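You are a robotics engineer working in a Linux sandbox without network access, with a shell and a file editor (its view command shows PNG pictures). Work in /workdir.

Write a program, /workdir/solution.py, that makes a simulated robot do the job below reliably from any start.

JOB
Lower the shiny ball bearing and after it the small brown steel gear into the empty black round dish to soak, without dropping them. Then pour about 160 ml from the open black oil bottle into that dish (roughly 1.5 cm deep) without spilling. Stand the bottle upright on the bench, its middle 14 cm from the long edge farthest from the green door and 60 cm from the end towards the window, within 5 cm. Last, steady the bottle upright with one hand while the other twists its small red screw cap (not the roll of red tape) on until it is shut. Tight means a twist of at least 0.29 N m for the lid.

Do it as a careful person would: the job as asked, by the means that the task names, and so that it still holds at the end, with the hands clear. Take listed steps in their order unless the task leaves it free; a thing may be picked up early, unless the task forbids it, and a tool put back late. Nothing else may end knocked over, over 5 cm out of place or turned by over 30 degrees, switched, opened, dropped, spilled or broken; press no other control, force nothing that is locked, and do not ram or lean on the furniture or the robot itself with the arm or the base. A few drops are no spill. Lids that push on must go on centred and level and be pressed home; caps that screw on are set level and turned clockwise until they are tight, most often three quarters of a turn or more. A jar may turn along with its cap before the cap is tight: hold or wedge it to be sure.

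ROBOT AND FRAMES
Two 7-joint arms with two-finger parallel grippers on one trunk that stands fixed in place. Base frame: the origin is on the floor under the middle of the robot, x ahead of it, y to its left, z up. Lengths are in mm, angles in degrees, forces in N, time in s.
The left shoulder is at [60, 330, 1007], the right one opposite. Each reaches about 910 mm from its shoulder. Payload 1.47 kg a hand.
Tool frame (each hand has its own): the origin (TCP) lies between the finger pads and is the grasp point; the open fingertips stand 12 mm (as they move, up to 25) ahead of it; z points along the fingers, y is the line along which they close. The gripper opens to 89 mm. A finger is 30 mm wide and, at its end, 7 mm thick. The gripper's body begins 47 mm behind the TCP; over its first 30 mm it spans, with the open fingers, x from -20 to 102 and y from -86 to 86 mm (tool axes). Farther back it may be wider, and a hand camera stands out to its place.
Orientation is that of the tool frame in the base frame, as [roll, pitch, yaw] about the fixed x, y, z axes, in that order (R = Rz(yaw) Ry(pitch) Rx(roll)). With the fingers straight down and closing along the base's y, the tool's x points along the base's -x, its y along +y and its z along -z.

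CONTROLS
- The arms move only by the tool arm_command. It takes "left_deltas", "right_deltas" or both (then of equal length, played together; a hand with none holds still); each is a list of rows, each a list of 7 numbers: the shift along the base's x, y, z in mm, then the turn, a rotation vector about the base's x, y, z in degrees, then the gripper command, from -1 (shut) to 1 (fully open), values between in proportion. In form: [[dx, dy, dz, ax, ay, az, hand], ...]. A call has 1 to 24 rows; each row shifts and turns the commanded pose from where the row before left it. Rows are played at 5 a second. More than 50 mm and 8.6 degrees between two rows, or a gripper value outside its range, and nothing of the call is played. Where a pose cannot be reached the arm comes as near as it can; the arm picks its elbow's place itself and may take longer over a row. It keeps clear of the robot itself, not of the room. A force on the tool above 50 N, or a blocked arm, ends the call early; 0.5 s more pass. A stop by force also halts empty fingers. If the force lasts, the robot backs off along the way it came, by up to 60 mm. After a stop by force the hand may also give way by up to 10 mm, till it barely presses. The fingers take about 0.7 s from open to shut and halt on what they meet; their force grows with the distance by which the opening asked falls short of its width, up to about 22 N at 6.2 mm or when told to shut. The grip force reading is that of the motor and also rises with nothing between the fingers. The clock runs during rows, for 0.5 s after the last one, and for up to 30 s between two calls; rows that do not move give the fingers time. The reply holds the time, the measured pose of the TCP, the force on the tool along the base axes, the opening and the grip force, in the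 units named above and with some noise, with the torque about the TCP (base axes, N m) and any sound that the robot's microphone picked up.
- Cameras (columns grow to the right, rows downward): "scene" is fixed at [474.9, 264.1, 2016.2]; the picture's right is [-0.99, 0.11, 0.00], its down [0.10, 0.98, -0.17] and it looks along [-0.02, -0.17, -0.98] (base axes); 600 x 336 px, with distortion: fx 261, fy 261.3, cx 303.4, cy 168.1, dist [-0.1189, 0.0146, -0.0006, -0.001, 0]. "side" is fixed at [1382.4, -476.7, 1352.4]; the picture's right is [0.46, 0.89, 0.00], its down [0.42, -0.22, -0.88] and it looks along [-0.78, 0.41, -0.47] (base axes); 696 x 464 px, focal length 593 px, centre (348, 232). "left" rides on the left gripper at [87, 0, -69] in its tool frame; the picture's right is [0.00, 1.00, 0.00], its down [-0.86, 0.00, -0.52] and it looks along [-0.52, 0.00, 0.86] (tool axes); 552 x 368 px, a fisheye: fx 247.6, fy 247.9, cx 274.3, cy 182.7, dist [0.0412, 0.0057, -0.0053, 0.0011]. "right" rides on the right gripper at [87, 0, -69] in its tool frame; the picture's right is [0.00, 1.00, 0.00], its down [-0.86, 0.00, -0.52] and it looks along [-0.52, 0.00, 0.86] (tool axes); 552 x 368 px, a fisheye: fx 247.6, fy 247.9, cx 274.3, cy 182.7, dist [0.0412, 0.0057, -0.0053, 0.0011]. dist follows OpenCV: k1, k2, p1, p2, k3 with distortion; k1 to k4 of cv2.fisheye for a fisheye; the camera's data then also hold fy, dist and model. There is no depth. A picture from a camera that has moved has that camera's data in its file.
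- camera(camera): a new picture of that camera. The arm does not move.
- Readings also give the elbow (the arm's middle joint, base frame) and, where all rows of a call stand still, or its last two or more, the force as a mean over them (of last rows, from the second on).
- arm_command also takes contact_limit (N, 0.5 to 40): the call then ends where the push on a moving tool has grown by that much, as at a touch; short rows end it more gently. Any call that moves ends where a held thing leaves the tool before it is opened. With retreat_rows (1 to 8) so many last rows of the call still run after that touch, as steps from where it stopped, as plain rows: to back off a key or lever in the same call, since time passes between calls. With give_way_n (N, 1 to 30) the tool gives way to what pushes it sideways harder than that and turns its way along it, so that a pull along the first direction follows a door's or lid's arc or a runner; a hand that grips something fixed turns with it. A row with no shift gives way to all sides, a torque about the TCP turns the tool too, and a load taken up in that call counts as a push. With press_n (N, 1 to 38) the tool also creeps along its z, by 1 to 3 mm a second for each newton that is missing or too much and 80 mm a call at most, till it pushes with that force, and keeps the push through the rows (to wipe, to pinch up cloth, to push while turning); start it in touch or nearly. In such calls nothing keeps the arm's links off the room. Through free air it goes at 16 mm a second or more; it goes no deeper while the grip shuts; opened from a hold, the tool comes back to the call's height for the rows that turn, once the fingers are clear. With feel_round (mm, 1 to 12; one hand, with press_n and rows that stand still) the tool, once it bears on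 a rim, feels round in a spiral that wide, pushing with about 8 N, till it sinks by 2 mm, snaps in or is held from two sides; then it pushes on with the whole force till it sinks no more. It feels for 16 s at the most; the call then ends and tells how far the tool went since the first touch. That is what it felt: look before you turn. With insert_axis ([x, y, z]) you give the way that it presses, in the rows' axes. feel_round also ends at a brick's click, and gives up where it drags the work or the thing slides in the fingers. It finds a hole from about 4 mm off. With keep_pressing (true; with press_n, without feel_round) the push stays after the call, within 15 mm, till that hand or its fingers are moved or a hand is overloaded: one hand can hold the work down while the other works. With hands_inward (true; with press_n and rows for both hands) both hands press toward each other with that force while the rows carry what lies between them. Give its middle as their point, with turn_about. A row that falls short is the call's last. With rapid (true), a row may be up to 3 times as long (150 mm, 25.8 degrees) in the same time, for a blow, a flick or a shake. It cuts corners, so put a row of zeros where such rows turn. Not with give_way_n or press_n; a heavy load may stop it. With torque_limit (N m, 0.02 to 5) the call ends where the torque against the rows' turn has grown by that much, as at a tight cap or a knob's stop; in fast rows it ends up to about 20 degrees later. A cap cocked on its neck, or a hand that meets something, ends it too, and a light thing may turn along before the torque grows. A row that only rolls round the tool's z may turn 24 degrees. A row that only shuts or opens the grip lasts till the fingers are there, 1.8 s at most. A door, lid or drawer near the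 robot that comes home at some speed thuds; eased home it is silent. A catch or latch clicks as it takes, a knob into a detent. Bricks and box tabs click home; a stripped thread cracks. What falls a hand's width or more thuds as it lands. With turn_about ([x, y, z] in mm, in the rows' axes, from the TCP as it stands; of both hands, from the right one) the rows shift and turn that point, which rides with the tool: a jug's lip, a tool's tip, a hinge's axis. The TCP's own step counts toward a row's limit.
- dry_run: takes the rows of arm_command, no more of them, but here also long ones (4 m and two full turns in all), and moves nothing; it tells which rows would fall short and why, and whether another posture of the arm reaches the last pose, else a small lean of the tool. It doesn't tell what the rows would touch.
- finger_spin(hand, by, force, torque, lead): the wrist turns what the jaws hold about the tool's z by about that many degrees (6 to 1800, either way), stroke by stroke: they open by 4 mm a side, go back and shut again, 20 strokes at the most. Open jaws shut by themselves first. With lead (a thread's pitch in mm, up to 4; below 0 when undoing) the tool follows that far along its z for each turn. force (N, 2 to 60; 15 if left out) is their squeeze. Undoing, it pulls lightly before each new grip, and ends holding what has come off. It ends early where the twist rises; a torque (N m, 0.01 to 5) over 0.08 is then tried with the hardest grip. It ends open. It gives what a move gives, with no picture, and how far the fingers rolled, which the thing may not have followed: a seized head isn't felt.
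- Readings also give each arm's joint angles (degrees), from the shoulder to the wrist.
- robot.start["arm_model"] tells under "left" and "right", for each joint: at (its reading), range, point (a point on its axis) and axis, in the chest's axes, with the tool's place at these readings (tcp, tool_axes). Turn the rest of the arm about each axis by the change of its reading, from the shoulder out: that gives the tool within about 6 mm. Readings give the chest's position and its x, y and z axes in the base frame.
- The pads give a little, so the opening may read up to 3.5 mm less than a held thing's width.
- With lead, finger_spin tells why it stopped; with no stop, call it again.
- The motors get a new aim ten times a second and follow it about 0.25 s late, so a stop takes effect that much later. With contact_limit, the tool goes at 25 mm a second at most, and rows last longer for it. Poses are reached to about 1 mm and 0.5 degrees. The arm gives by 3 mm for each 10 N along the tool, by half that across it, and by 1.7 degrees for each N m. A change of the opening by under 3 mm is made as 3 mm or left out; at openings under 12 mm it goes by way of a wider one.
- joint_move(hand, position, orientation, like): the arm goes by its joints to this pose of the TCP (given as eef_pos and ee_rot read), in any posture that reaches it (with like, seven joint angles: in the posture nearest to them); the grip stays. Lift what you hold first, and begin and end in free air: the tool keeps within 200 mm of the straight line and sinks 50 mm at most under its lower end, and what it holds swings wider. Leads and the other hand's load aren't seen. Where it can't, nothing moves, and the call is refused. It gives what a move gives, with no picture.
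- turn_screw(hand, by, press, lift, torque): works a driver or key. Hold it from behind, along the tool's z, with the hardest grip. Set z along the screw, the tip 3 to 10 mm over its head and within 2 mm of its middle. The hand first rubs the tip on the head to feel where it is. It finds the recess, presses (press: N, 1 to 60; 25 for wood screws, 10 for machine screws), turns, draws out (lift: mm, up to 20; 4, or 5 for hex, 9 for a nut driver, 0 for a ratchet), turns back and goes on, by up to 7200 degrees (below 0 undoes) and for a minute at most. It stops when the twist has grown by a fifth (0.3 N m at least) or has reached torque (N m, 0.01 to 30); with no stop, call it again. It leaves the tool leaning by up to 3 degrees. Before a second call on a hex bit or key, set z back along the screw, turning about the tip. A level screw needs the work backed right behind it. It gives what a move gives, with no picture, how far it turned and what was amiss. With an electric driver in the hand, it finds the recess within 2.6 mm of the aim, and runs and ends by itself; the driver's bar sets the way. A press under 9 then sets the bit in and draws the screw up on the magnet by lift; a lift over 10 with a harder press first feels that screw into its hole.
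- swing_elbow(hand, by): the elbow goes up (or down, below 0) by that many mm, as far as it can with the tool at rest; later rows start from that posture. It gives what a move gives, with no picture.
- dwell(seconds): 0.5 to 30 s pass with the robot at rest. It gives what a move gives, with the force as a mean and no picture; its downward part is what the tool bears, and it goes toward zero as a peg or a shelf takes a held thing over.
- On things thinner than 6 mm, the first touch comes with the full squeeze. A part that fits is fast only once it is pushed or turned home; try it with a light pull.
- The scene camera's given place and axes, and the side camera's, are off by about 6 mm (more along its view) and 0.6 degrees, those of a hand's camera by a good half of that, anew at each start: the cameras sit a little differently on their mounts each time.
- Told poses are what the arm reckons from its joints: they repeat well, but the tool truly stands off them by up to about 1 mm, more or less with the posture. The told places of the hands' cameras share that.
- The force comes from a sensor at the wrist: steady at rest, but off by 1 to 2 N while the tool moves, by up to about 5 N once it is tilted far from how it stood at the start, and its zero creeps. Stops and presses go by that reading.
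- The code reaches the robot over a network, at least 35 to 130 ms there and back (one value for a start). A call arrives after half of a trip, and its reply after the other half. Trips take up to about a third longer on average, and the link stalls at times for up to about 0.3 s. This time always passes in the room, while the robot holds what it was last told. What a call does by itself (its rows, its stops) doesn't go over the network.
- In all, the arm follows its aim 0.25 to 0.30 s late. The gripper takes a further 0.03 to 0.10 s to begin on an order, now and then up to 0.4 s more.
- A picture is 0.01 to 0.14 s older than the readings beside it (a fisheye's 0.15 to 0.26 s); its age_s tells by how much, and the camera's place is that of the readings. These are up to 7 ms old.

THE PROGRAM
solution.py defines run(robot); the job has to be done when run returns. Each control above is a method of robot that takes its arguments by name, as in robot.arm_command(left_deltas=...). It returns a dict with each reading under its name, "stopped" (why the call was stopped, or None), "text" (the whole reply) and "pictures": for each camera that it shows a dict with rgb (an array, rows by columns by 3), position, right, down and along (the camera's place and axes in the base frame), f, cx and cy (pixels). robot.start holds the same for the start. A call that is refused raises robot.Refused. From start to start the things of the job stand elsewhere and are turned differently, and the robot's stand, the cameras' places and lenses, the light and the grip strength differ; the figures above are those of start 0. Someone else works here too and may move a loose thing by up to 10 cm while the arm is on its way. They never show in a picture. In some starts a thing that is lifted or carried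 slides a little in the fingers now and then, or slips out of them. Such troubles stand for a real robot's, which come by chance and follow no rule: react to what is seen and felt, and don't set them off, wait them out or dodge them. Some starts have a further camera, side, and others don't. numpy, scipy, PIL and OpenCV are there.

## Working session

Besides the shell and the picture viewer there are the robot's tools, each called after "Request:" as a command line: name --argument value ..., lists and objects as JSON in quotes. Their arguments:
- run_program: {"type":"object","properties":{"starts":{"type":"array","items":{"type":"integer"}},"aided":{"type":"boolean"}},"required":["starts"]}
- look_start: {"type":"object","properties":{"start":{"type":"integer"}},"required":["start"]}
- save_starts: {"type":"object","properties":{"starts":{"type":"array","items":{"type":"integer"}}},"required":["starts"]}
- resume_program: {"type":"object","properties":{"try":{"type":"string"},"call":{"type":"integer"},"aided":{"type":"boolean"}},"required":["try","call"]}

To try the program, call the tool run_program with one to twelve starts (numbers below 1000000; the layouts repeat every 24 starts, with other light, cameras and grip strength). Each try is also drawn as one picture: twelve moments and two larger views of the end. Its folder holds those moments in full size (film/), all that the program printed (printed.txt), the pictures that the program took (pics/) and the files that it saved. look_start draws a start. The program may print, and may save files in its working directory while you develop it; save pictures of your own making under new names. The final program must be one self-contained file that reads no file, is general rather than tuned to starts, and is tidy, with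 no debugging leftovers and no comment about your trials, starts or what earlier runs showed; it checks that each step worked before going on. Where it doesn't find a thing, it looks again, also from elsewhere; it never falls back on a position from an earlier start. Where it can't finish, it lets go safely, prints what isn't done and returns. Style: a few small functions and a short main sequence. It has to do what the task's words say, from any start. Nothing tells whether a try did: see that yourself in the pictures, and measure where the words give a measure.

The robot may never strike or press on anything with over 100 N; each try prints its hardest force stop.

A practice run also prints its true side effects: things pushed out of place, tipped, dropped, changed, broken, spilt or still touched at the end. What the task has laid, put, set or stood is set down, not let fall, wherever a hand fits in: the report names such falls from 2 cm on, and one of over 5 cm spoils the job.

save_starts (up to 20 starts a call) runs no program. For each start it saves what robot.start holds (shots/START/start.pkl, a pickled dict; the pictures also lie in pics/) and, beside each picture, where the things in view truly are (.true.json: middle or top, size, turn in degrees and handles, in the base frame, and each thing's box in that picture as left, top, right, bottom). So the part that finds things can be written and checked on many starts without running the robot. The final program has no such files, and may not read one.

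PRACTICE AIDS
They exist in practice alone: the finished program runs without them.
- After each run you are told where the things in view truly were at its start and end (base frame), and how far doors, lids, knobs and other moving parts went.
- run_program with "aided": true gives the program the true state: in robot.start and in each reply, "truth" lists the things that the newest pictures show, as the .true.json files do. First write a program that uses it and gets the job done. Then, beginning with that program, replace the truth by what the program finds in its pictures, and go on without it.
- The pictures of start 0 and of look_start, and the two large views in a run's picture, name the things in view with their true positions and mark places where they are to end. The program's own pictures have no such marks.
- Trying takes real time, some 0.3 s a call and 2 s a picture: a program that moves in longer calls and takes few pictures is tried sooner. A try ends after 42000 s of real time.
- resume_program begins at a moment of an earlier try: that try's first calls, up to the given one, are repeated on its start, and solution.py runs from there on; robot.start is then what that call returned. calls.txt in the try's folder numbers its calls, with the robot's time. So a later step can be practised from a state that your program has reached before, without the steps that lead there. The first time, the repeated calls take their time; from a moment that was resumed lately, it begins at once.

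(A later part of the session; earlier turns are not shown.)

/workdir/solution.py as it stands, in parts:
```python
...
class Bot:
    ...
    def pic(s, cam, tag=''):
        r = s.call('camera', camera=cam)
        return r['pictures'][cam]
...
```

View /workdir/start0/pics/000_scene.png

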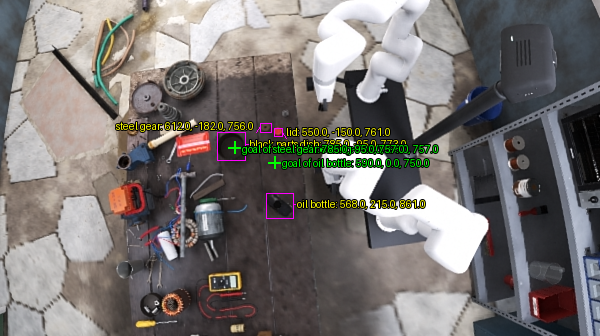

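View /workdir/start0/pics/000_side.png

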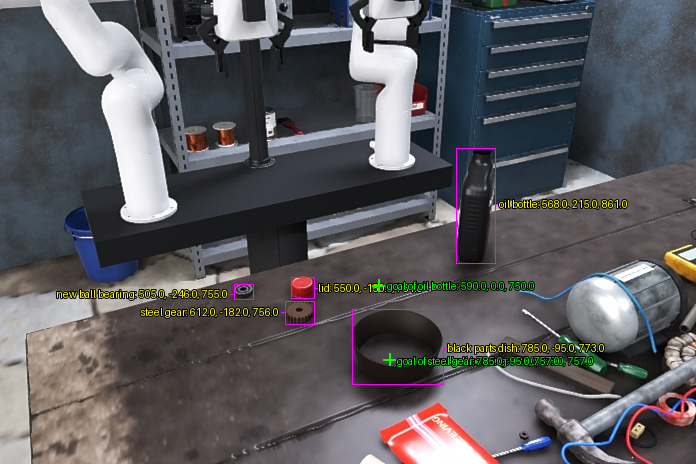

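```bash
cd /workdir; cat > dev/a_motion.py <<'EOF'
"""Soak a bearing and a gear in oil, then stand the oil bottle in its place and cap it.

Lengths are in mm, angles in degrees, forces in N. A thing's place is the middle of its foot.
"""
import cv2
import numpy as np
from scipy.optimize import least_squares, minimize
from scipy.spatial.transform import Rotation

BENCH = 750.0                   # height of the bench top
HIGH = 1030.0                   # a hand this high passes over everything on the bench
DISH_FLOOR = 4.0
GOAL = (140.0, 600.0)           # the bottle's place, from the near edge and from the window end
OIL = 1.56                      # weight of 160 ml
OPEN = 88.8
X, Y, UP = np.eye(3)


class Trouble(Exception):
    """A step that cannot be finished."""


class Thing:
    """A thing of the job: its size and where it was last seen."""

    def __init__(self, name, width, height):
        self.name, self.width, self.height = name, width, height
        self.at, self.yaw = None, 0.0


# ---------------------------------------------------------------- geometry

def turn(axis, angle):
    return Rotation.from_rotvec(np.radians(angle) * axis).as_matrix()


def toward(heading):
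    return turn(UP, heading) @ X


def gap(a, b):
    """Distance seen from above."""
    return np.linalg.norm((a - b)[..., :2], axis=-1)


def level(point, z):
    return np.array([point[0], point[1], z])


def tool(heading, lean, roll=0.0):
    """Fingers down, leaning out toward the heading, with the camera on the far side."""
    return turn(UP, heading) @ turn(Y, -lean) @ turn(X, 180) @ turn(UP, roll)


def pinch(thing, foot, heading, lean):
    """The pose that holds a round thing with the fingers' lowest corner just above its foot."""
    rot, tilt = tool(heading, lean), np.radians(max(lean, 1))
    ahead = np.clip(0.4 * thing.height / np.tan(2 * tilt), 0, 15 - thing.height / 2 * np.sin(tilt))
    tip = np.interp(thing.width, [32, 42], [24.8, 23.7])
    return foot + 1.5 * UP - ahead * toward(heading) - tip * rot[:, 2] + 15 * rot[:, 0], rot


# ---------------------------------------------------------------- the hands

class Hand:
    """One arm with its gripper and camera."""

    def __init__(self, robot, name):
        self.robot, self.name, self.reply = robot, name, robot.start
        self.side = 1 if name == "left" else -1
        self.shoulder = np.array([60.0, 330.0 * self.side, 1007.0])
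        self.opening = OPEN
        self.mount = None           # how far the camera sits off its told place and axes
        self.taken_at = None        # the pose at which the held thing stood on the bench

    def read(self, what):
        return np.array(self.reply[f"{self.name}_{what}"], float)

    @property
    def pos(self):
        return self.read("eef_pos")

    @property
    def rot(self):
        return Rotation.from_euler("xyz", self.read("ee_rot"), degrees=True).as_matrix()

    def call(self, control, **args):
        self.reply = getattr(self.robot, control)(**args)
        return self.reply["stopped"]

    def bearing_to(self, point):
        return np.degrees(np.arctan2(point[1] - self.shoulder[1], point[0] - self.shoulder[0]))

    def reaches(self, pos, rot, spare=3.0):
        wrist = pos - 247 * rot[:, 2] - self.shoulder
        along = wrist @ rot[:, 2]
        return np.hypot(along, np.linalg.norm(wrist - along * rot[:, 2]) - 76) < 649 - spare

    def rows(self, rows, **options):
        grip = 2 * self.opening / OPEN - 1
        deltas = [[*map(float, row), float(grip)] for row in rows]
        return self.call("arm_command", **{f"{self.name}_deltas": deltas}, **options)

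    def follow(self, poses, step=35.0, spin=7.0, **options):
        """Goes through the poses in straight lines; returns why it was stopped, if it was."""
        rows, pos, rot = [], self.pos, self.rot
        for new_pos, new_rot in poses:
            row = np.r_[new_pos - pos, Rotation.from_matrix(new_rot @ rot.T).as_rotvec(degrees=True)]
            count = int(max(np.linalg.norm(row[:3]) / step, np.linalg.norm(row[3:]) / spin)) + 1
            rows += [row / count] * count
            pos, rot = new_pos, new_rot
        for first in range(0, len(rows), 24):
            if stopped := self.rows(rows[first:first + 24], **options):
                return stopped
        return None

    def move(self, pos, rot=None, **options):
        return self.follow([(pos, self.rot if rot is None else rot)], **options)

    def within_reach(self, pos, rot):
        """The pose, drawn in toward the shoulder as far as the arm needs."""
        for _ in range(60):
            if self.reaches(pos, rot):
                break
            pos = pos - 5 * toward(self.bearing_to(pos))
        return pos, rot

    def travel(self, pos, rot):
        """Goes to a pose over the top of everything, unless it is close by."""
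        way = [(pos, rot)]
        if gap(self.pos, pos) > 40:
            way = [self.within_reach(level(p, max(p[2], HIGH)), r)
                   for p, r in ((self.pos, self.rot), (pos, rot))] + way
        return self.follow(way)

    def jump(self, pos, rot, wrist=50):
        """Goes by the joints into the posture with the elbow up."""
        like = [float(-self.side * self.bearing_to(pos)), 20, 0, 90, 0, wrist, 0]
        angles = Rotation.from_matrix(rot).as_euler("xyz", degrees=True)
        self.call("joint_move", hand=self.name, position=pos.tolist(), orientation=angles.tolist(), like=like)

    def park(self):
        """Gets out of the other hand's way."""
        if self.pos[2] < HIGH:
            self.move(*self.within_reach(level(self.pos, HIGH + 30), self.rot))
        self.jump(np.array([560.0, 470.0 * self.side, 1080.0]), tool(15 * self.side, 5))

    def touch(self, pos, force=3.0):
        """Creeps to a point till something resists; returns how far it stayed off."""
        self.move(pos, step=2.5, contact_limit=force)
        return np.linalg.norm(pos - self.pos)

    def grip(self, opening):
        self.opening = min(opening, OPEN)
        self.rows([np.zeros(6)])

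    def holds(self, width):
        return self.opening == 0 and abs(self.read("width") - width + 1) < 4

    def lift_force(self):
        """The upward force on the tool at rest."""
        self.call("dwell", seconds=0.5)
        return self.read("mean force")[2]

    def look(self):
        self.call("dwell", seconds=0.5)
        self.call("camera", camera=self.name)
        return View(self.reply["pictures"][self.name], self.mount)

EOF
cat > dev/c_steps.py <<'EOF'

# ---------------------------------------------------------------- the job

class Job:
    def __init__(self, robot):
        self.left, self.right = Hand(robot, "left"), Hand(robot, "right")
        self.bearing, self.gear = Thing("bearing", 32, 10), Thing("gear", 42, 12)
        self.cap, self.dish = Thing("cap", 40, 22), Thing("dish", 130, 46)
        self.bottle, self.neck = Thing("bottle", 57, 223), Thing("neck", 33, 20)
        self.corner = self.axes = None

    def other(self, hand):
        return self.left if hand is self.right else self.right

    def on_bench(self, from_edge, from_end):
        return self.corner + self.axes @ (from_edge, from_end, 0)

    def survey(self, *things):
        """Looks the bench over with both hands and notes where the things are."""
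        for shift in (0, 40, -40):
            views = []
            for hand in (self.left, self.right):
                hand.park()
            for hand in (self.left, self.right):
                for x, y, lean in ((610, 400, 5), (730, 330, 31), (690, 60, 28), (570, 90, 5)):
                    pos = np.array([x - abs(shift) / 2, (y + shift) * hand.side, HIGH + 20])
                    hand.move(pos, tool(hand.bearing_to(pos), lean))
                    views.append(hand.look())
                hand.park()
            if self.corner is None:
                self.corner, self.axes = find_bench(views)
            missing = [t.name for t in things if self.corner is None or not self.find(t, views)]
            if not missing:
                return
        raise Trouble("could not find the " + ", the ".join(missing))

    def find(self, thing, views, near=None, reach=130):
        return aided_find(self, thing, views, near, reach)

    def spot(self, hand, thing, reach=130):
        """Takes a fresh look at a thing; returns how far it is from where it was thought to be."""
        before = thing.at
        return gap(thing.at, before) if self.find(thing, [hand.look()], before, reach) else np.inf

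    def calibrate(self, hand, thing):
        """Finds how the camera sits on its mount from views of one thing at several rolls."""
        heading, views = hand.bearing_to(thing.at), []
        for height, roll in ((150, 0), (150, 55), (80, 55), (80, -55), (150, -55)):
            rot = tool(heading, 20, roll)
            hand.travel(*hand.within_reach(thing.at - height * rot[:, 2], rot))
            views.append(hand.look())
        hand.mount = np.zeros(6)

    def free_place(self, wish, radius, fits=lambda place: True):
        """The place on the bare strip nearest to a wish that has room for a thing."""
        places = [self.on_bench(a, b) for a in range(80, 201, 15) for b in range(300, 1051, 15)]
        for place in sorted(places, key=lambda p: gap(p, wish)):
            others = (self.bearing, self.gear, self.cap, self.dish)
            if all(gap(place, t.at) > radius + t.width / 2 for t in others) and fits(place):
                return place
        raise Trouble("no free place on the bench")

    # ------------------------------------------------------------ small things

    def make_room(self, hand, *targets):
        """Sets the bottle aside if it stands where the arm has to go."""
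        ends = [t + 30 * toward(hand.bearing_to(t)) for t in targets]
        sweep = np.concatenate([np.linspace(hand.shoulder, end, 60)
                                for end in np.linspace(ends[0], ends[-1], 15)])

        def clearance(place, yaw):
            offset = np.abs((sweep - place) @ turn(UP, yaw))[:, :2] - (58, 29)
            return np.linalg.norm(np.maximum(offset, 0), axis=1).min()

        if clearance(self.bottle.at, self.bottle.yaw) > 95:
            return False
        aside = self.free_place(self.bottle.at, 110, lambda place: clearance(place, 0) > 160)
        self.shift_bottle(aside, 0)
        return True

    def least_lean(self, hand, thing, *feet):
        """The smallest lean at which a hand can hold a thing at all these places, if any."""
        for lean in range(10, 51, 2):
            poses = [pinch(thing, foot, hand.bearing_to(foot), lean) for foot in feet]
            if all(hand.reaches(pos + rise * UP, rot) for pos, rot in poses for rise in (0, 20)):
                return lean
        return None

    def pick(self, hand, thing, lean):
        """Takes a small thing off the bench; tells whether it is held."""
        self.other(hand).park()
        hand.grip(thing.width + 22)
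        if hand.mount is None:
            self.calibrate(hand, thing)
        pos, rot = pinch(thing, thing.at, hand.bearing_to(thing.at), lean)
        hand.travel(*hand.within_reach(pos + 50 * UP, rot))
        if self.spot(hand, thing) > 20:
            return False
        pos, rot = pinch(thing, thing.at, hand.bearing_to(thing.at), lean)
        hand.follow([(pos + (thing.height + 5) * UP, rot)], step=15)
        if hand.touch(pos) < 3:
            hand.grip(0)
        if hand.holds(thing.width):
            hand.taken_at = hand.pos, hand.rot
            hand.move(*hand.within_reach(hand.pos + 60 * UP, rot), step=15)
        if not hand.holds(thing.width):
            self.let_go(hand, thing.width + 22)
        return hand.holds(thing.width)

    def let_go(self, hand, opening, back=20):
        hand.grip(opening)
        hand.taken_at = None
        hand.move(hand.pos - back * hand.rot[:, 2], step=12)
        hand.move(*hand.within_reach(hand.pos + 55 * UP, hand.rot), step=15)

    def put(self, hand, thing, foot, lean):
        """Lowers the held thing till it bears; tells whether that was at the height expected."""
        pos, rot = pinch(thing, foot, hand.bearing_to(foot), lean)
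        hand.move(*hand.within_reach(level(pos, hand.pos[2]), rot), step=20)
        hand.move(pos + 20 * UP, rot, step=5, contact_limit=3)
        return hand.touch(pos - 4 * UP, 2.5) < 8 and gap(hand.pos, pos) < 4

    def place_in_dish(self, hand, part):
        """The bearing goes to the far side, the gear beside it on the near side."""
        out, centre = toward(hand.bearing_to(self.dish.at)), self.dish.at + DISH_FLOOR * UP
        if part is self.bearing:
            return centre + 22 * out
        away = centre - self.bearing.at - 10 * out
        return level(self.bearing.at + 40 * away / gap(away, 0), centre[2])

    def carry_to_dish(self, hand, part, lean):
        """Sets the held part on the dish's floor; tells whether it was seen lying there."""
        for _ in range(4):
            foot = self.place_in_dish(hand, part)
            pos, rot = pinch(part, foot, hand.bearing_to(foot), lean)
            if not hand.reaches(pos, rot, 0):
                break
            hand.move(*hand.within_reach(pos + 58 * UP, rot), step=25)
            if not hand.holds(part.width):
                break
            moved = self.spot_dish(hand, part)
            if moved == np.inf:
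                break
            if moved > 12:
                continue
            foot = self.place_in_dish(hand, part)
            if self.put(hand, part, foot, lean) and self.spot(hand, self.dish) < 8:
                self.let_go(hand, part.width + 7)
                part.at = foot
                return self.spot(hand, part, 40) < 25
            hand.move(*hand.within_reach(level(hand.pos, pos[2] + 58), rot), step=15)
        self.put_back(hand)
        return False

    def spot_dish(self, hand, part):
        """Looks at the dish and at the bearing, if that lies in it; returns how far they moved."""
        before, views = self.dish.at, [hand.look()]
        if not self.find(self.dish, views, before):
            return np.inf
        if part is self.gear:
            self.bearing.at = self.bearing.at + self.dish.at - before
            self.find(self.bearing, views, self.bearing.at, 40)
        return gap(self.dish.at, before)

    def put_back(self, hand):
        """Sets whatever the hand still holds down where it stood."""
        if hand.taken_at and hand.read("width") > 20:
            pos, rot = hand.taken_at
            over = level(pos, max(hand.pos[2], pos[2] + 60))
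            hand.follow([hand.within_reach(over, rot), (pos + 15 * UP, rot)], step=20)
            hand.touch(pos - 4 * UP)
        self.let_go(hand, hand.read("width") + 25, 90 if hand.rot[2, 2] > -0.5 else 20)

    def lower_part(self, part):
        for _ in range(6):
            leans = {h: self.least_lean(h, part, part.at, self.place_in_dish(h, part))
                     for h in (self.right, self.left)}
            hand = next((h for h in leans if leans[h]), None)
            if hand is None:
                self.hand_over(part)
            elif self.make_room(hand, part.at, self.dish.at):
                continue
            elif self.pick(hand, part, leans[hand]) and self.carry_to_dish(hand, part, leans[hand]):
                return
            else:
                self.survey(self.dish, self.bottle, part)
                if gap(part.at, self.dish.at) < 50:
                    return
        raise Trouble(f"the {part.name} could not be brought into the dish")

    def hand_over(self, part):
        """Moves a part to where both hands reach it."""
        hand = min((self.left, self.right), key=lambda h: gap(h.shoulder, part.at))
        place = self.free_place(level(self.on_bench(90, 0) * X, BENCH), 60,
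                                lambda p: gap(p, self.bottle.at) > 180)
        lean = self.least_lean(hand, part, part.at, place)
        if lean is None or gap(place, part.at) < 100:
            raise Trouble("the dish or the " + part.name + " is out of reach")
        self.make_room(hand, part.at, place)
        if self.pick(hand, part, lean):
            self.put(hand, part, place, lean)
            self.let_go(hand, part.width + 12)
            part.at = place
        else:
            self.survey(part)

    # ------------------------------------------------------------ the bottle

    def neck_grasp(self, place, yaw):
        """The hand, heading, lean and turn that take the bottle to a place by its neck."""
        neck = (self.bottle.height - self.neck.height) * UP
        spin = (yaw - self.bottle.yaw + 90) % 180 - 90
        for lean in range(0, 41, 4):
            for hand in (self.left, self.right):
                heading = hand.bearing_to(self.bottle.at)
                for heading in (heading - (heading + spin - hand.bearing_to(place)) / 2, heading):
                    ends = (self.bottle.at, heading), (place, heading + spin)
                    if all(hand.reaches(*pinch(self.neck, p + neck + 45 * UP, h, lean)) for p, h in ends):
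                        if hand is self.left or lean > 20:
                            return hand, heading, lean, spin
        raise Trouble("the bottle is out of reach")

    def shift_bottle(self, place, yaw):
        """Carries the bottle by its neck to a place and stands it there."""
        bottle, neck = self.bottle, (self.bottle.height - self.neck.height) * UP
        for _ in range(5):
            hand, heading, lean, spin = self.neck_grasp(place, yaw)
            self.other(hand).park()
            hand.grip(72)
            hand.travel(*pinch(self.neck, bottle.at + neck + 45 * UP, heading, lean))
            moved = self.spot(hand, bottle)
            if moved == np.inf:
                self.survey(bottle)
            if moved > 15:
                continue
            spin += (yaw - bottle.yaw - spin + 90) % 180 - 90
            pos, rot = pinch(self.neck, bottle.at + neck, heading, lean)
            hand.move(pos + 28 * UP, rot, step=12)
            if hand.touch(pos) < 4:
                hand.grip(0)
            if hand.holds(self.neck.width):
                hand.taken_at = pos, rot
                lift = self.lift_over(bottle.at, place) * UP
                end, end_rot = pinch(self.neck, place + neck, heading + spin, lean)
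                way = [hand.within_reach(pos + lift, rot), hand.within_reach(end + lift, end_rot)]
                hand.follow(way + [(end + 14 * UP, end_rot)], step=14, spin=4)
            if hand.holds(self.neck.width):
                hand.touch(end - 4 * UP, 4)
                self.let_go(hand, 72, 5)
                bottle.at, bottle.yaw = place, yaw
                if self.spot(hand, bottle) < 15:
                    return
            else:
                self.let_go(hand, 72, 5)
            self.survey(bottle)
        raise Trouble("the bottle could not be moved")

    def lift_over(self, start, end):
        """How high the bottle has to be lifted to pass the things on its way."""
        way = np.linspace(start, end, 40)
        return 16 + max([0] + [t.height for t in (self.bearing, self.gear, self.cap, self.dish)
                               if gap(way, t.at).min() < 80 + t.width / 2])

    def body_grasp(self, hand, height):
        """Puts the open fingers round the bottle's narrow side; tells whether it is there."""
        bottle = self.bottle

        def pose(back):
            heading = hand.bearing_to(bottle.at)
            heading += (bottle.yaw - heading + 90) % 180 - 90
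            rot = tool(heading, 75)
            return bottle.at + height * UP - 22 * toward(heading) - back * rot[:, 2], rot

        hand.grip(OPEN)
        pos, rot = pose(95)
        hand.jump(level(pos, HIGH + 30), rot, wrist=-30)
        hand.move(pos, rot, step=25)
        if self.spot(hand, bottle, 30) > 15:
            return False
        hand.move(*pose(65), step=15)
        if self.spot(hand, bottle, 30) > 10:
            return False
        hand.move(*pose(0), step=5, contact_limit=3)
        if np.linalg.norm(hand.pos - pose(0)[0]) < 5:
            hand.grip(0)
        if hand.holds(bottle.width):
            hand.taken_at = hand.pos, hand.rot
            return True
        self.let_go(hand, OPEN, 90)
        return False

    def weigh(self, hand):
        """The weight of the held bottle: what the wrist sheds as it lets go just over the bench."""
        pos = hand.pos
        hand.move(pos + 4 * UP, step=4)
        loaded = hand.lift_force()
        hand.grip(self.bottle.width + 12)
        weight = hand.lift_force() - loaded
        hand.move(pos, step=4)
        hand.grip(0)
        return weight

    def take_bottle(self):
        """Stands the bottle where the right hand can take it for pouring, and takes it."""
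        hand, goal = self.right, self.on_bench(*GOAL)
        for _ in range(4):
            place = self.free_place(goal + (-20, 110, 0), 100, lambda p: gap(p, goal) > 90)
            self.shift_bottle(place, hand.bearing_to(place))
            self.left.park()
            if self.body_grasp(hand, 108):
                return
            self.survey(self.bottle, self.dish)
        raise Trouble("the bottle could not be gripped")

    def carry(self, hand, place, yaw):
        """The hand's pose when the held bottle stands at a place."""
        pos, rot = hand.taken_at
        spin = turn(UP, (yaw - self.bottle.yaw + 90) % 180 - 90)
        return place + spin @ (pos - self.bottle.at), spin @ rot

    def set_down(self, hand, place, yaw):
        pos, rot = self.carry(hand, place, yaw)
        over = level(pos, max(hand.pos[2], pos[2] + self.lift_over(hand.pos, place)))
        hand.follow([(level(hand.pos, over[2]), hand.rot), (over, rot), (pos + 15 * UP, rot)], step=18, spin=5)
        hand.touch(pos - 5 * UP, 4)
        hand.taken_at, self.bottle.at, self.bottle.yaw = (hand.pos, hand.rot), place, yaw

    def pouring_pose(self, tilt):
        """The pose with the bottle's lip over the dish and its body clear of the rim."""
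        hand, radial = self.right, self.right.bearing_to(self.dish.at)
        mouth = toward(radial + 85)
        tip = turn(np.cross(UP, mouth), tilt)
        pos, rot = self.carry(hand, np.zeros(3), radial + 20)
        body = BOTTLE @ (tip @ turn(UP, radial + 20)).T
        lip = tip @ (self.bottle.height * UP + 14 * mouth)
        shift = level(self.dish.at - 15 * mouth - lip, BENCH + self.dish.height + 16 - body[:, 2].min())
        return hand.within_reach(shift + tip @ pos, tip @ rot)

    def tilt_bottle(self, start, end, **options):
        tilts = np.linspace(start, end, int(abs(end - start) / 5) + 2)[1:]
        if self.right.follow([self.pouring_pose(t) for t in tilts], **options):
            raise Trouble("the bottle met something or slipped while it was tilted")

    def watch_dish(self):
        """Checks with the left hand's camera that the dish is under the bottle's mouth."""
        hand = self.left
        for shift in (0, 50, -50):
            pos = level(self.dish.at + (-130 + shift, 230, 0), HIGH + 20)
            aim = self.dish.at - pos
            hand.move(*hand.within_reach(pos, tool(np.degrees(np.arctan2(aim[1], aim[0])), 45)))
            moved = self.spot(hand, self.dish)
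            if moved < np.inf:
                return moved
        raise Trouble("the dish is not to be seen")

    def pour(self, amount):
        hand, ready = self.right, 50
        pos, rot = self.pouring_pose(0)
        hand.follow([(level(hand.pos, pos[2]), hand.rot), (pos, rot)], step=18, spin=5)
        self.tilt_bottle(0, ready, step=18)
        while self.watch_dish() > 8:
            hand.move(*self.pouring_pose(ready), step=15)
        tilt = self.meter(amount, ready)
        self.tilt_bottle(tilt, 0, step=25, spin=8)
        self.left.park()

    def meter(self, amount, tilt):
        return probe_meter(self, amount, tilt)

    def pour_oil(self):
        hand = self.right
        self.take_bottle()
        full = left = self.weigh(hand)
        for _ in range(1):
            self.pour(OIL - (full - left))
            self.set_down(hand, self.bottle.at, self.bottle.yaw)
            left = self.weigh(hand)
            log("WEIGHT", full, left, full - left)

    def stand_bottle(self):
        self.set_down(self.right, self.on_bench(*GOAL), 0)
        self.let_go(self.right, OPEN, 90)
        self.right.park()

    # ------------------------------------------------------------ the cap

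    def take_cap(self):
        for _ in range(5):
            self.make_room(self.right, self.cap.at)
            if self.pick(self.right, self.cap, CAP_LEAN):
                return
            self.survey(self.cap, self.bottle)
        raise Trouble("the cap could not be picked up")

    def steady_bottle(self):
        goal = self.on_bench(*GOAL)
        for _ in range(4):
            if gap(self.bottle.at, goal) > 25 or abs(np.sin(np.radians(self.bottle.yaw))) > 0.3:
                self.shift_bottle(goal, 0)
            if self.body_grasp(self.left, 88):
                return
            self.survey(self.bottle)
        raise Trouble("the bottle could not be steadied")

    def cap_pose(self, height, swing):
        """The pose that holds the cap on the neck's axis, its rim this high over the mouth."""
        foot = level(self.neck.at, BENCH + self.bottle.height + height)
        return pinch(self.cap, foot, self.right.bearing_to(foot) + swing, CAP_LEAN)

    def seat_cap(self):
        hand = self.right
        self.neck.at = self.bottle.at
        pos, rot = self.cap_pose(35, 36)
        hand.travel(pos + 30 * UP - 50 * toward(hand.bearing_to(pos) + 36), rot)
        self.spot(hand, self.neck, 25)
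        hand.move(pos - 50 * toward(hand.bearing_to(pos) + 36), rot)
        self.spot(hand, self.neck, 25)
        hand.move(*self.cap_pose(35, 36), step=15)
        hand.look()
        hand.move(*self.cap_pose(5, 36), step=10)
        short = hand.touch(self.cap_pose(-21, 36)[0], 5)
        log("SEAT short", short)
        if short > 12:
            hand.rows([np.zeros(6)] * 3, press_n=8, feel_round=5, insert_axis=[0, 0, -1])
        hand.look()
        return hand.pos[2] - self.cap_pose(0, 36)[0][2]

    def twist_cap(self):
        hand = self.right
        axis = self.neck.at
        for stroke in range(9):
            start, rot = hand.pos, hand.rot
            arc = [(axis + turn(UP, -a) @ (start - axis) - a / 90 * UP, turn(UP, -a) @ rot) for a in range(6, 73, 6)]
            for half in (arc[:6], arc[6:]):
                stopped = hand.follow(half, spin=1.6, torque_limit=0.4)
                if stopped:
                    break
            if stopped:
                hand.call("dwell", seconds=0.5)
                break
            hand.grip(self.cap.width + 12)
            hand.move(start - 0.8 * UP, rot)
            hand.grip(0)
        hand.look()

    def cap_bottle(self):
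        self.take_cap()
        self.right.park()
        self.steady_bottle()
        self.seat_cap()
        self.twist_cap()
        self.let_go(self.right, 65, 10)
        self.right.look()
        self.right.park()
        self.let_go(self.left, OPEN, 90)
        self.left.look()
        self.left.park()


CAP_LEAN = 20


def run(robot):
    job = Job(robot)
    try:
        job.survey(job.dish, job.bottle, job.cap, job.bearing, job.gear)
        job.lower_part(job.bearing)
        job.lower_part(job.gear)
        job.pour_oil()
        job.stand_bottle()
        job.cap_bottle()
        print("done")
    except (Trouble, robot.Refused) as trouble:
        print("not done:", trouble)
EOF
cat > dev/b_aided.py <<'EOF'

class View:
    def __init__(self, pic, mount):
        self.truth = pic.get('truth', [])

def _bottle():
    pts = []
    for z, a, b in ((0, 58, 29), (155, 58, 29), (200, 17, 17), (223, 16.5, 16.5)):
        for t in np.linspace(0, 2*np.pi, 24, endpoint=False):
            pts.append((np.sign(np.cos(t))*abs(np.cos(t))**(.3 if a>20 else 1)*a, np.sign(np.sin(t))*abs(np.sin(t))**(.3 if a>20 else 1)*b, z))
    return np.array(pts)
BOTTLE = _bottle()
NAMES = dict(bearing='new ball bearing', gear='steel gear', cap='lid', dish='black parts dish', bottle='oil bottle', neck='oil bottle')
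def aided_find(job, thing, views, near, reach):
    for v in views[::-1]:
        for t in v.truth:
            if t['name'] == NAMES[thing.name]:
                p = np.array([*t['centre'][:2], t['foot_top_z'][0]])
                if near is not None and gap(p, near) > reach: return False
                thing.at = p
                if thing.name == 'bottle': thing.yaw = (t['yaw']+90) % 180-90
                return True
    return False
def find_bench(views):
    for v in views:
        for t in v.truth:
            if t['name'] == 'bare back strip':
                return np.array(t['top'])-(130, 700, 0), np.eye(3)
    return None, None
def probe_meter(job, amount, tilt):
    hand = job.right
    if not POUR: return tilt
    for t in (60, 70, 78, 84, 88):
        job.tilt_bottle(tilt, t, step=18); tilt = t
        log('TILT', t, hand.lift_force(), hand.reply['time_s'], hand.read('mean force'))
    first = hand.lift_force()
    for t in (91, 94, 97, 100, 103, 107, 112, 118):
        job.tilt_bottle(tilt, t, step=18); tilt = t
        out = [(hand.lift_force(), hand.reply['time_s']) for i in range(4)]
        log('TILT', t, [(float(a), b) for a, b in out], hand.read('mean force'))
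        if t in (97, 107): job.left.look()
    return tilt
EOF
cat > dev/z_log.py <<'EOF'


import sys as _sys, time as _time, pickle as _pickle, traceback as _tb
_T0 = _time.time(); _LOG = open('log.txt', 'w'); _SHOTS = []
def log(*a):
    print(*[np.round(x, 2) if isinstance(x, (float, np.ndarray)) else x for x in a], file=_LOG, flush=True)
class _Spy:
    def __init__(s, robot): s._r = robot; s.start = robot.start; s.Refused = robot.Refused; s.n = 0
    def __getattr__(s, name):
        def f(**k):
            s.n += 1
            stack = [x.name for x in _tb.extract_stack()[:-1] if x.name not in ('call', 'rows', 'f', 'run', '_run', '<module>', '<listcomp>')]
            stack = stack[-4:]
            try: r = getattr(s._r, name)(**k)
            except s._r.Refused as e:
                log(s.n, name, 'REFUSED', e, k); raise
            h = k.get('hand') or k.get('camera') or ('left' if 'left_deltas' in k else 'right')
            if name == 'camera':
                r['pictures'][h]['truth'] = r.get('truth', [])
                _SHOTS.append(dict(n=s.n, cam=h, stack=stack, truth=r.get('truth', []), pos=r.get(h+'_eef_pos'), rot=r.get(h+'_ee_rot'), width=r.get(h+'_width')))
                _pickle.dump(_SHOTS, open('shots.pkl', 'wb'))
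                log(s.n, 'camera', h, '/'.join(stack), [(t['name'][-6:], t['centre'], t['yaw'], t['tilt']) for t in r.get('truth', []) if 'centre' in t and t['name'][:3] in ('new', 'ste', 'bla', 'oil', 'lid')])
            elif name != 'dwell':
                extra = [l for l in r['text'].split('\n') if l and not l.startswith(('left_', 'right_', 'time_s', 'chest'))]
                log(s.n, f"rt{_time.time()-_T0:.0f} t{r['time_s']:.0f}", h[0], '/'.join(stack), 'p', *r[h+'_eef_pos'], 'F', *r[h+'_force'], 'M', *r[h+'_moment'], 'w', r[h+'_width'], 'q', *[round(q) for q in r[h+'_joint angles']], *extra)
            return r
        return f
_run = run
def run(robot):
    try: _run(_Spy(robot))
    except Exception:
        log(_tb.format_exc()); raise
EOF
(cat dev/a_motion.py dev/b_aided.py dev/c_steps.py dev/z_log.py; echo "POUR=False") > solution.py; python -c "import solution"; rm -f log.txt
```

```text
(no output)
```

Request:
run_program --starts '[0,14]' --aided true

```text
start 0: the program crashed; ended at 10 s after 5 calls; force stops 0; side effects: none; picture: runs/008_start0/film.png
truly, at the start (base frame, mm): new ball bearing middle [505.0, -246.0, 755.0], turned -34.0 degrees; black parts dish middle [785.0, -95.0, 773.0], turned 90.0 degrees; steel gear middle [612.0, -182.0, 756.0], turned 148.0 degrees; oil bottle middle [568.0, 215.0, 861.0], turned 136.0 degrees; bare back strip top [580.0, 100.0, 750.0], turned 90.0 degrees; lid middle [550.0, -150.0, 761.0], turned 90.0 degrees
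truly, at the end (base frame, mm): new ball bearing middle [505.0, -246.0, 755.0], turned -34.0 degrees; black parts dish middle [785.0, -95.0, 773.0], turned 90.0 degrees; steel gear middle [612.0, -182.0, 756.0], turned 148.0 degrees; oil bottle middle [568.0, 215.0, 861.0], turned 136.0 degrees; bare back strip top [580.0, 100.0, 750.0], turned 90.0 degrees; cooler motor shaft middle [893.0, 358.0, 810.0], turned to -0.0 degrees (shut 0.0, open 360.0); teal wire middle [864.0, 218.0, 813.0]; tester dial middle [874.0, 535.0, 788.0], turned to 0.0 degrees (shut 0.0, open 110.0); yellow tester middle [860.0, 535.0, 766.0], turned 90.0 degrees; grey cooler motor middle [898.0, 256.0, 809.0], turned 93.0 degrees; steel drift tube middle [905.0, 382.0, 758.0], turned 114.0 degrees; red test probe middle [830.0, 598.0, 756.0], turned -180.0 degrees; steel drift tube middle [928.0, 395.0, 758.0], turned 110.0 degrees; black test probe middle [830.0, 622.0, 756.0], turned -180.0 degrees; lid middle [550.0, -150.0, 761.0], turned 90.0 degrees
truly, parts that move: tester dial turns from 0 (shut) to 110 (open) degrees: 0 at the start, 0 to 0 on the way, 0 at the end; cooler motor shaft turns from 0 (shut) to 360 (open) degrees: -0 at the start, -0 to -0 on the way, -0 at the end
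Traceback (most recent call last):
  File "solution.py", line 715, in run
    try: _run(_Spy(robot))
         ~~~~^^^^^^^^^^^^^
  File "solution.py", line 677, in run
    job.survey(job.dish, job.bottle, job.cap, job.bearing, job.gear)
    ~~~~~~~~~~^^^^^^^^^^^^^^^^^^^^^^^^^^^^^^^^^^^^^^^^^^^^^^^^^^^^^^
  File "solution.py", line 238, in survey
    hand.move(pos, tool(hand.bearing_to(pos), lean))
    ~~~~~~~~~^^^^^^^^^^^^^^^^^^^^^^^^^^^^^^^^^^^^^^^
  File "solution.py", line 118, in move
    return self.follow([(pos, self.rot if rot is None else rot)], **options)
           ~~~~~~~~~~~^^^^^^^^^^^^^^^^^^^^^^^^^^^^^^^^^^^^^^^^^^^^^^^^^^^^^^
  File "solution.py", line 106, in follow
    rows, pos, rot = [], self.pos, self.rot
                         ^^^^^^^^
  File "solution.py", line 81, in pos
    return self.read("eef_pos")
           ~~~~~~~~~^^^^^^^^^^^
  File "solution.py", line 77, in read
    return np.array(self.reply[f"{self.name}_{what}"], float)
                    ~~~~~~~~~~^^^^^^^^^^^^^^^^^^^^^^^
KeyError: 'left_eef_pos'

start 14: the program crashed; ended at 9 s after 5 calls; force stops 0; side effects: none; picture: runs/008_start14/film.png
truly, at the start (base frame, mm): new ball bearing middle [738.0, -296.0, 755.0], turned -84.0 degrees; black parts dish middle [891.0, -144.0, 773.0], turned 56.0 degrees; steel gear middle [637.0, -286.0, 756.0], turned 122.0 degrees; oil bottle middle [630.0, -9.0, 861.0], turned -51.0 degrees; bare back strip top [680.0, 100.0, 750.0], turned 90.0 degrees
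truly, at the end (base frame, mm): new ball bearing middle [738.0, -296.0, 755.0], turned -84.0 degrees; black parts dish middle [891.0, -144.0, 773.0], turned 56.0 degrees; steel gear middle [637.0, -286.0, 756.0], turned 122.0 degrees; oil bottle middle [630.0, -9.0, 861.0], turned -51.0 degrees; bare back strip top [680.0, 100.0, 750.0], turned 90.0 degrees
Traceback (most recent call last):
  File "solution.py", line 715, in run
    try: _run(_Spy(robot))
         ~~~~^^^^^^^^^^^^^
  File "solution.py", line 677, in run
    job.survey(job.dish, job.bottle, job.cap, job.bearing, job.gear)
    ~~~~~~~~~~^^^^^^^^^^^^^^^^^^^^^^^^^^^^^^^^^^^^^^^^^^^^^^^^^^^^^^
  File "solution.py", line 238, in survey
    hand.move(pos, tool(hand.bearing_to(pos), lean))
    ~~~~~~~~~^^^^^^^^^^^^^^^^^^^^^^^^^^^^^^^^^^^^^^^
  File "solution.py", line 118, in move
    return self.follow([(pos, self.rot if rot is None else rot)], **options)
           ~~~~~~~~~~~^^^^^^^^^^^^^^^^^^^^^^^^^^^^^^^^^^^^^^^^^^^^^^^^^^^^^^
  File "solution.py", line 106, in follow
    rows, pos, rot = [], self.pos, self.rot
                         ^^^^^^^^
  File "solution.py", line 81, in pos
    return self.read("eef_pos")
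           ~~~~~~~~~^^^^^^^^^^^
  File "solution.py", line 77, in read
    return np.array(self.reply[f"{self.name}_{what}"], float)
                    ~~~~~~~~~~^^^^^^^^^^^^^^^^^^^^^^^
KeyError: 'left_eef_pos'
```

```bash
cd /workdir; python - <<'EOF'
s=open('dev/a_motion.py').read()
s=s.replace('''        self.call("camera", camera=self.name)
        return View(self.reply["pictures"][self.name], self.mount)''','''        return View(self.robot.camera(camera=self.name)["pictures"][self.name], self.mount)''')
open('dev/a_motion.py','w').write(s)
s=open('dev/z_log.py').read()
s=s.replace("pos=r.get(h+'_eef_pos'), rot=r.get(h+'_ee_rot'), width=r.get(h+'_width')","pos=s.last.get(h+'_eef_pos'), rot=s.last.get(h+'_ee_rot'), width=s.last.get(h+'_width')")
s=s.replace("            if name == 'camera':\n","            if name != 'camera': s.last = r\n            if name == 'camera':\n")
open('dev/z_log.py','w').write(s)
EOF
(cat dev/a_motion.py dev/b_aided.py dev/c_steps.py dev/z_log.py; echo "POUR=False") > solution.py
```

```text
(no output)
```

Request:
run_program --starts '[14]' --aided true

```text
start 14: the program ran to its end; ended at 346 s after 211 calls; force stops 0; side effects: none; picture: runs/009_start14/film.png
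truly, at the start (base frame, mm): new ball bearing middle [738.0, -296.0, 755.0], turned -84.0 degrees; black parts dish middle [891.0, -144.0, 773.0], turned 56.0 degrees; steel gear middle [637.0, -286.0, 756.0], turned 122.0 degrees; oil bottle middle [630.0, -9.0, 861.0], turned -51.0 degrees; bare back strip top [680.0, 100.0, 750.0], turned 90.0 degrees
truly, at the end (base frame, mm): new ball bearing middle [912.0, -138.0, 759.0], turned -73.0 degrees; black parts dish middle [891.0, -144.0, 773.0], turned 56.0 degrees; steel gear middle [872.0, -147.0, 760.0], turned 131.0 degrees; oil bottle middle [690.0, -2.0, 861.0], turned -1.0 degrees; bare back strip top [680.0, 100.0, 750.0], turned 90.0 degrees
truly, parts that move: cooler motor shaft turns from 0 (shut) to 360 (open) degrees: -0 at the start, -0 to -0 on the way, -0 at the end; tester dial turns from 0 (shut) to 110 (open) degrees: 0 at the start, 0 to 0 on the way, 0 at the end
done
```

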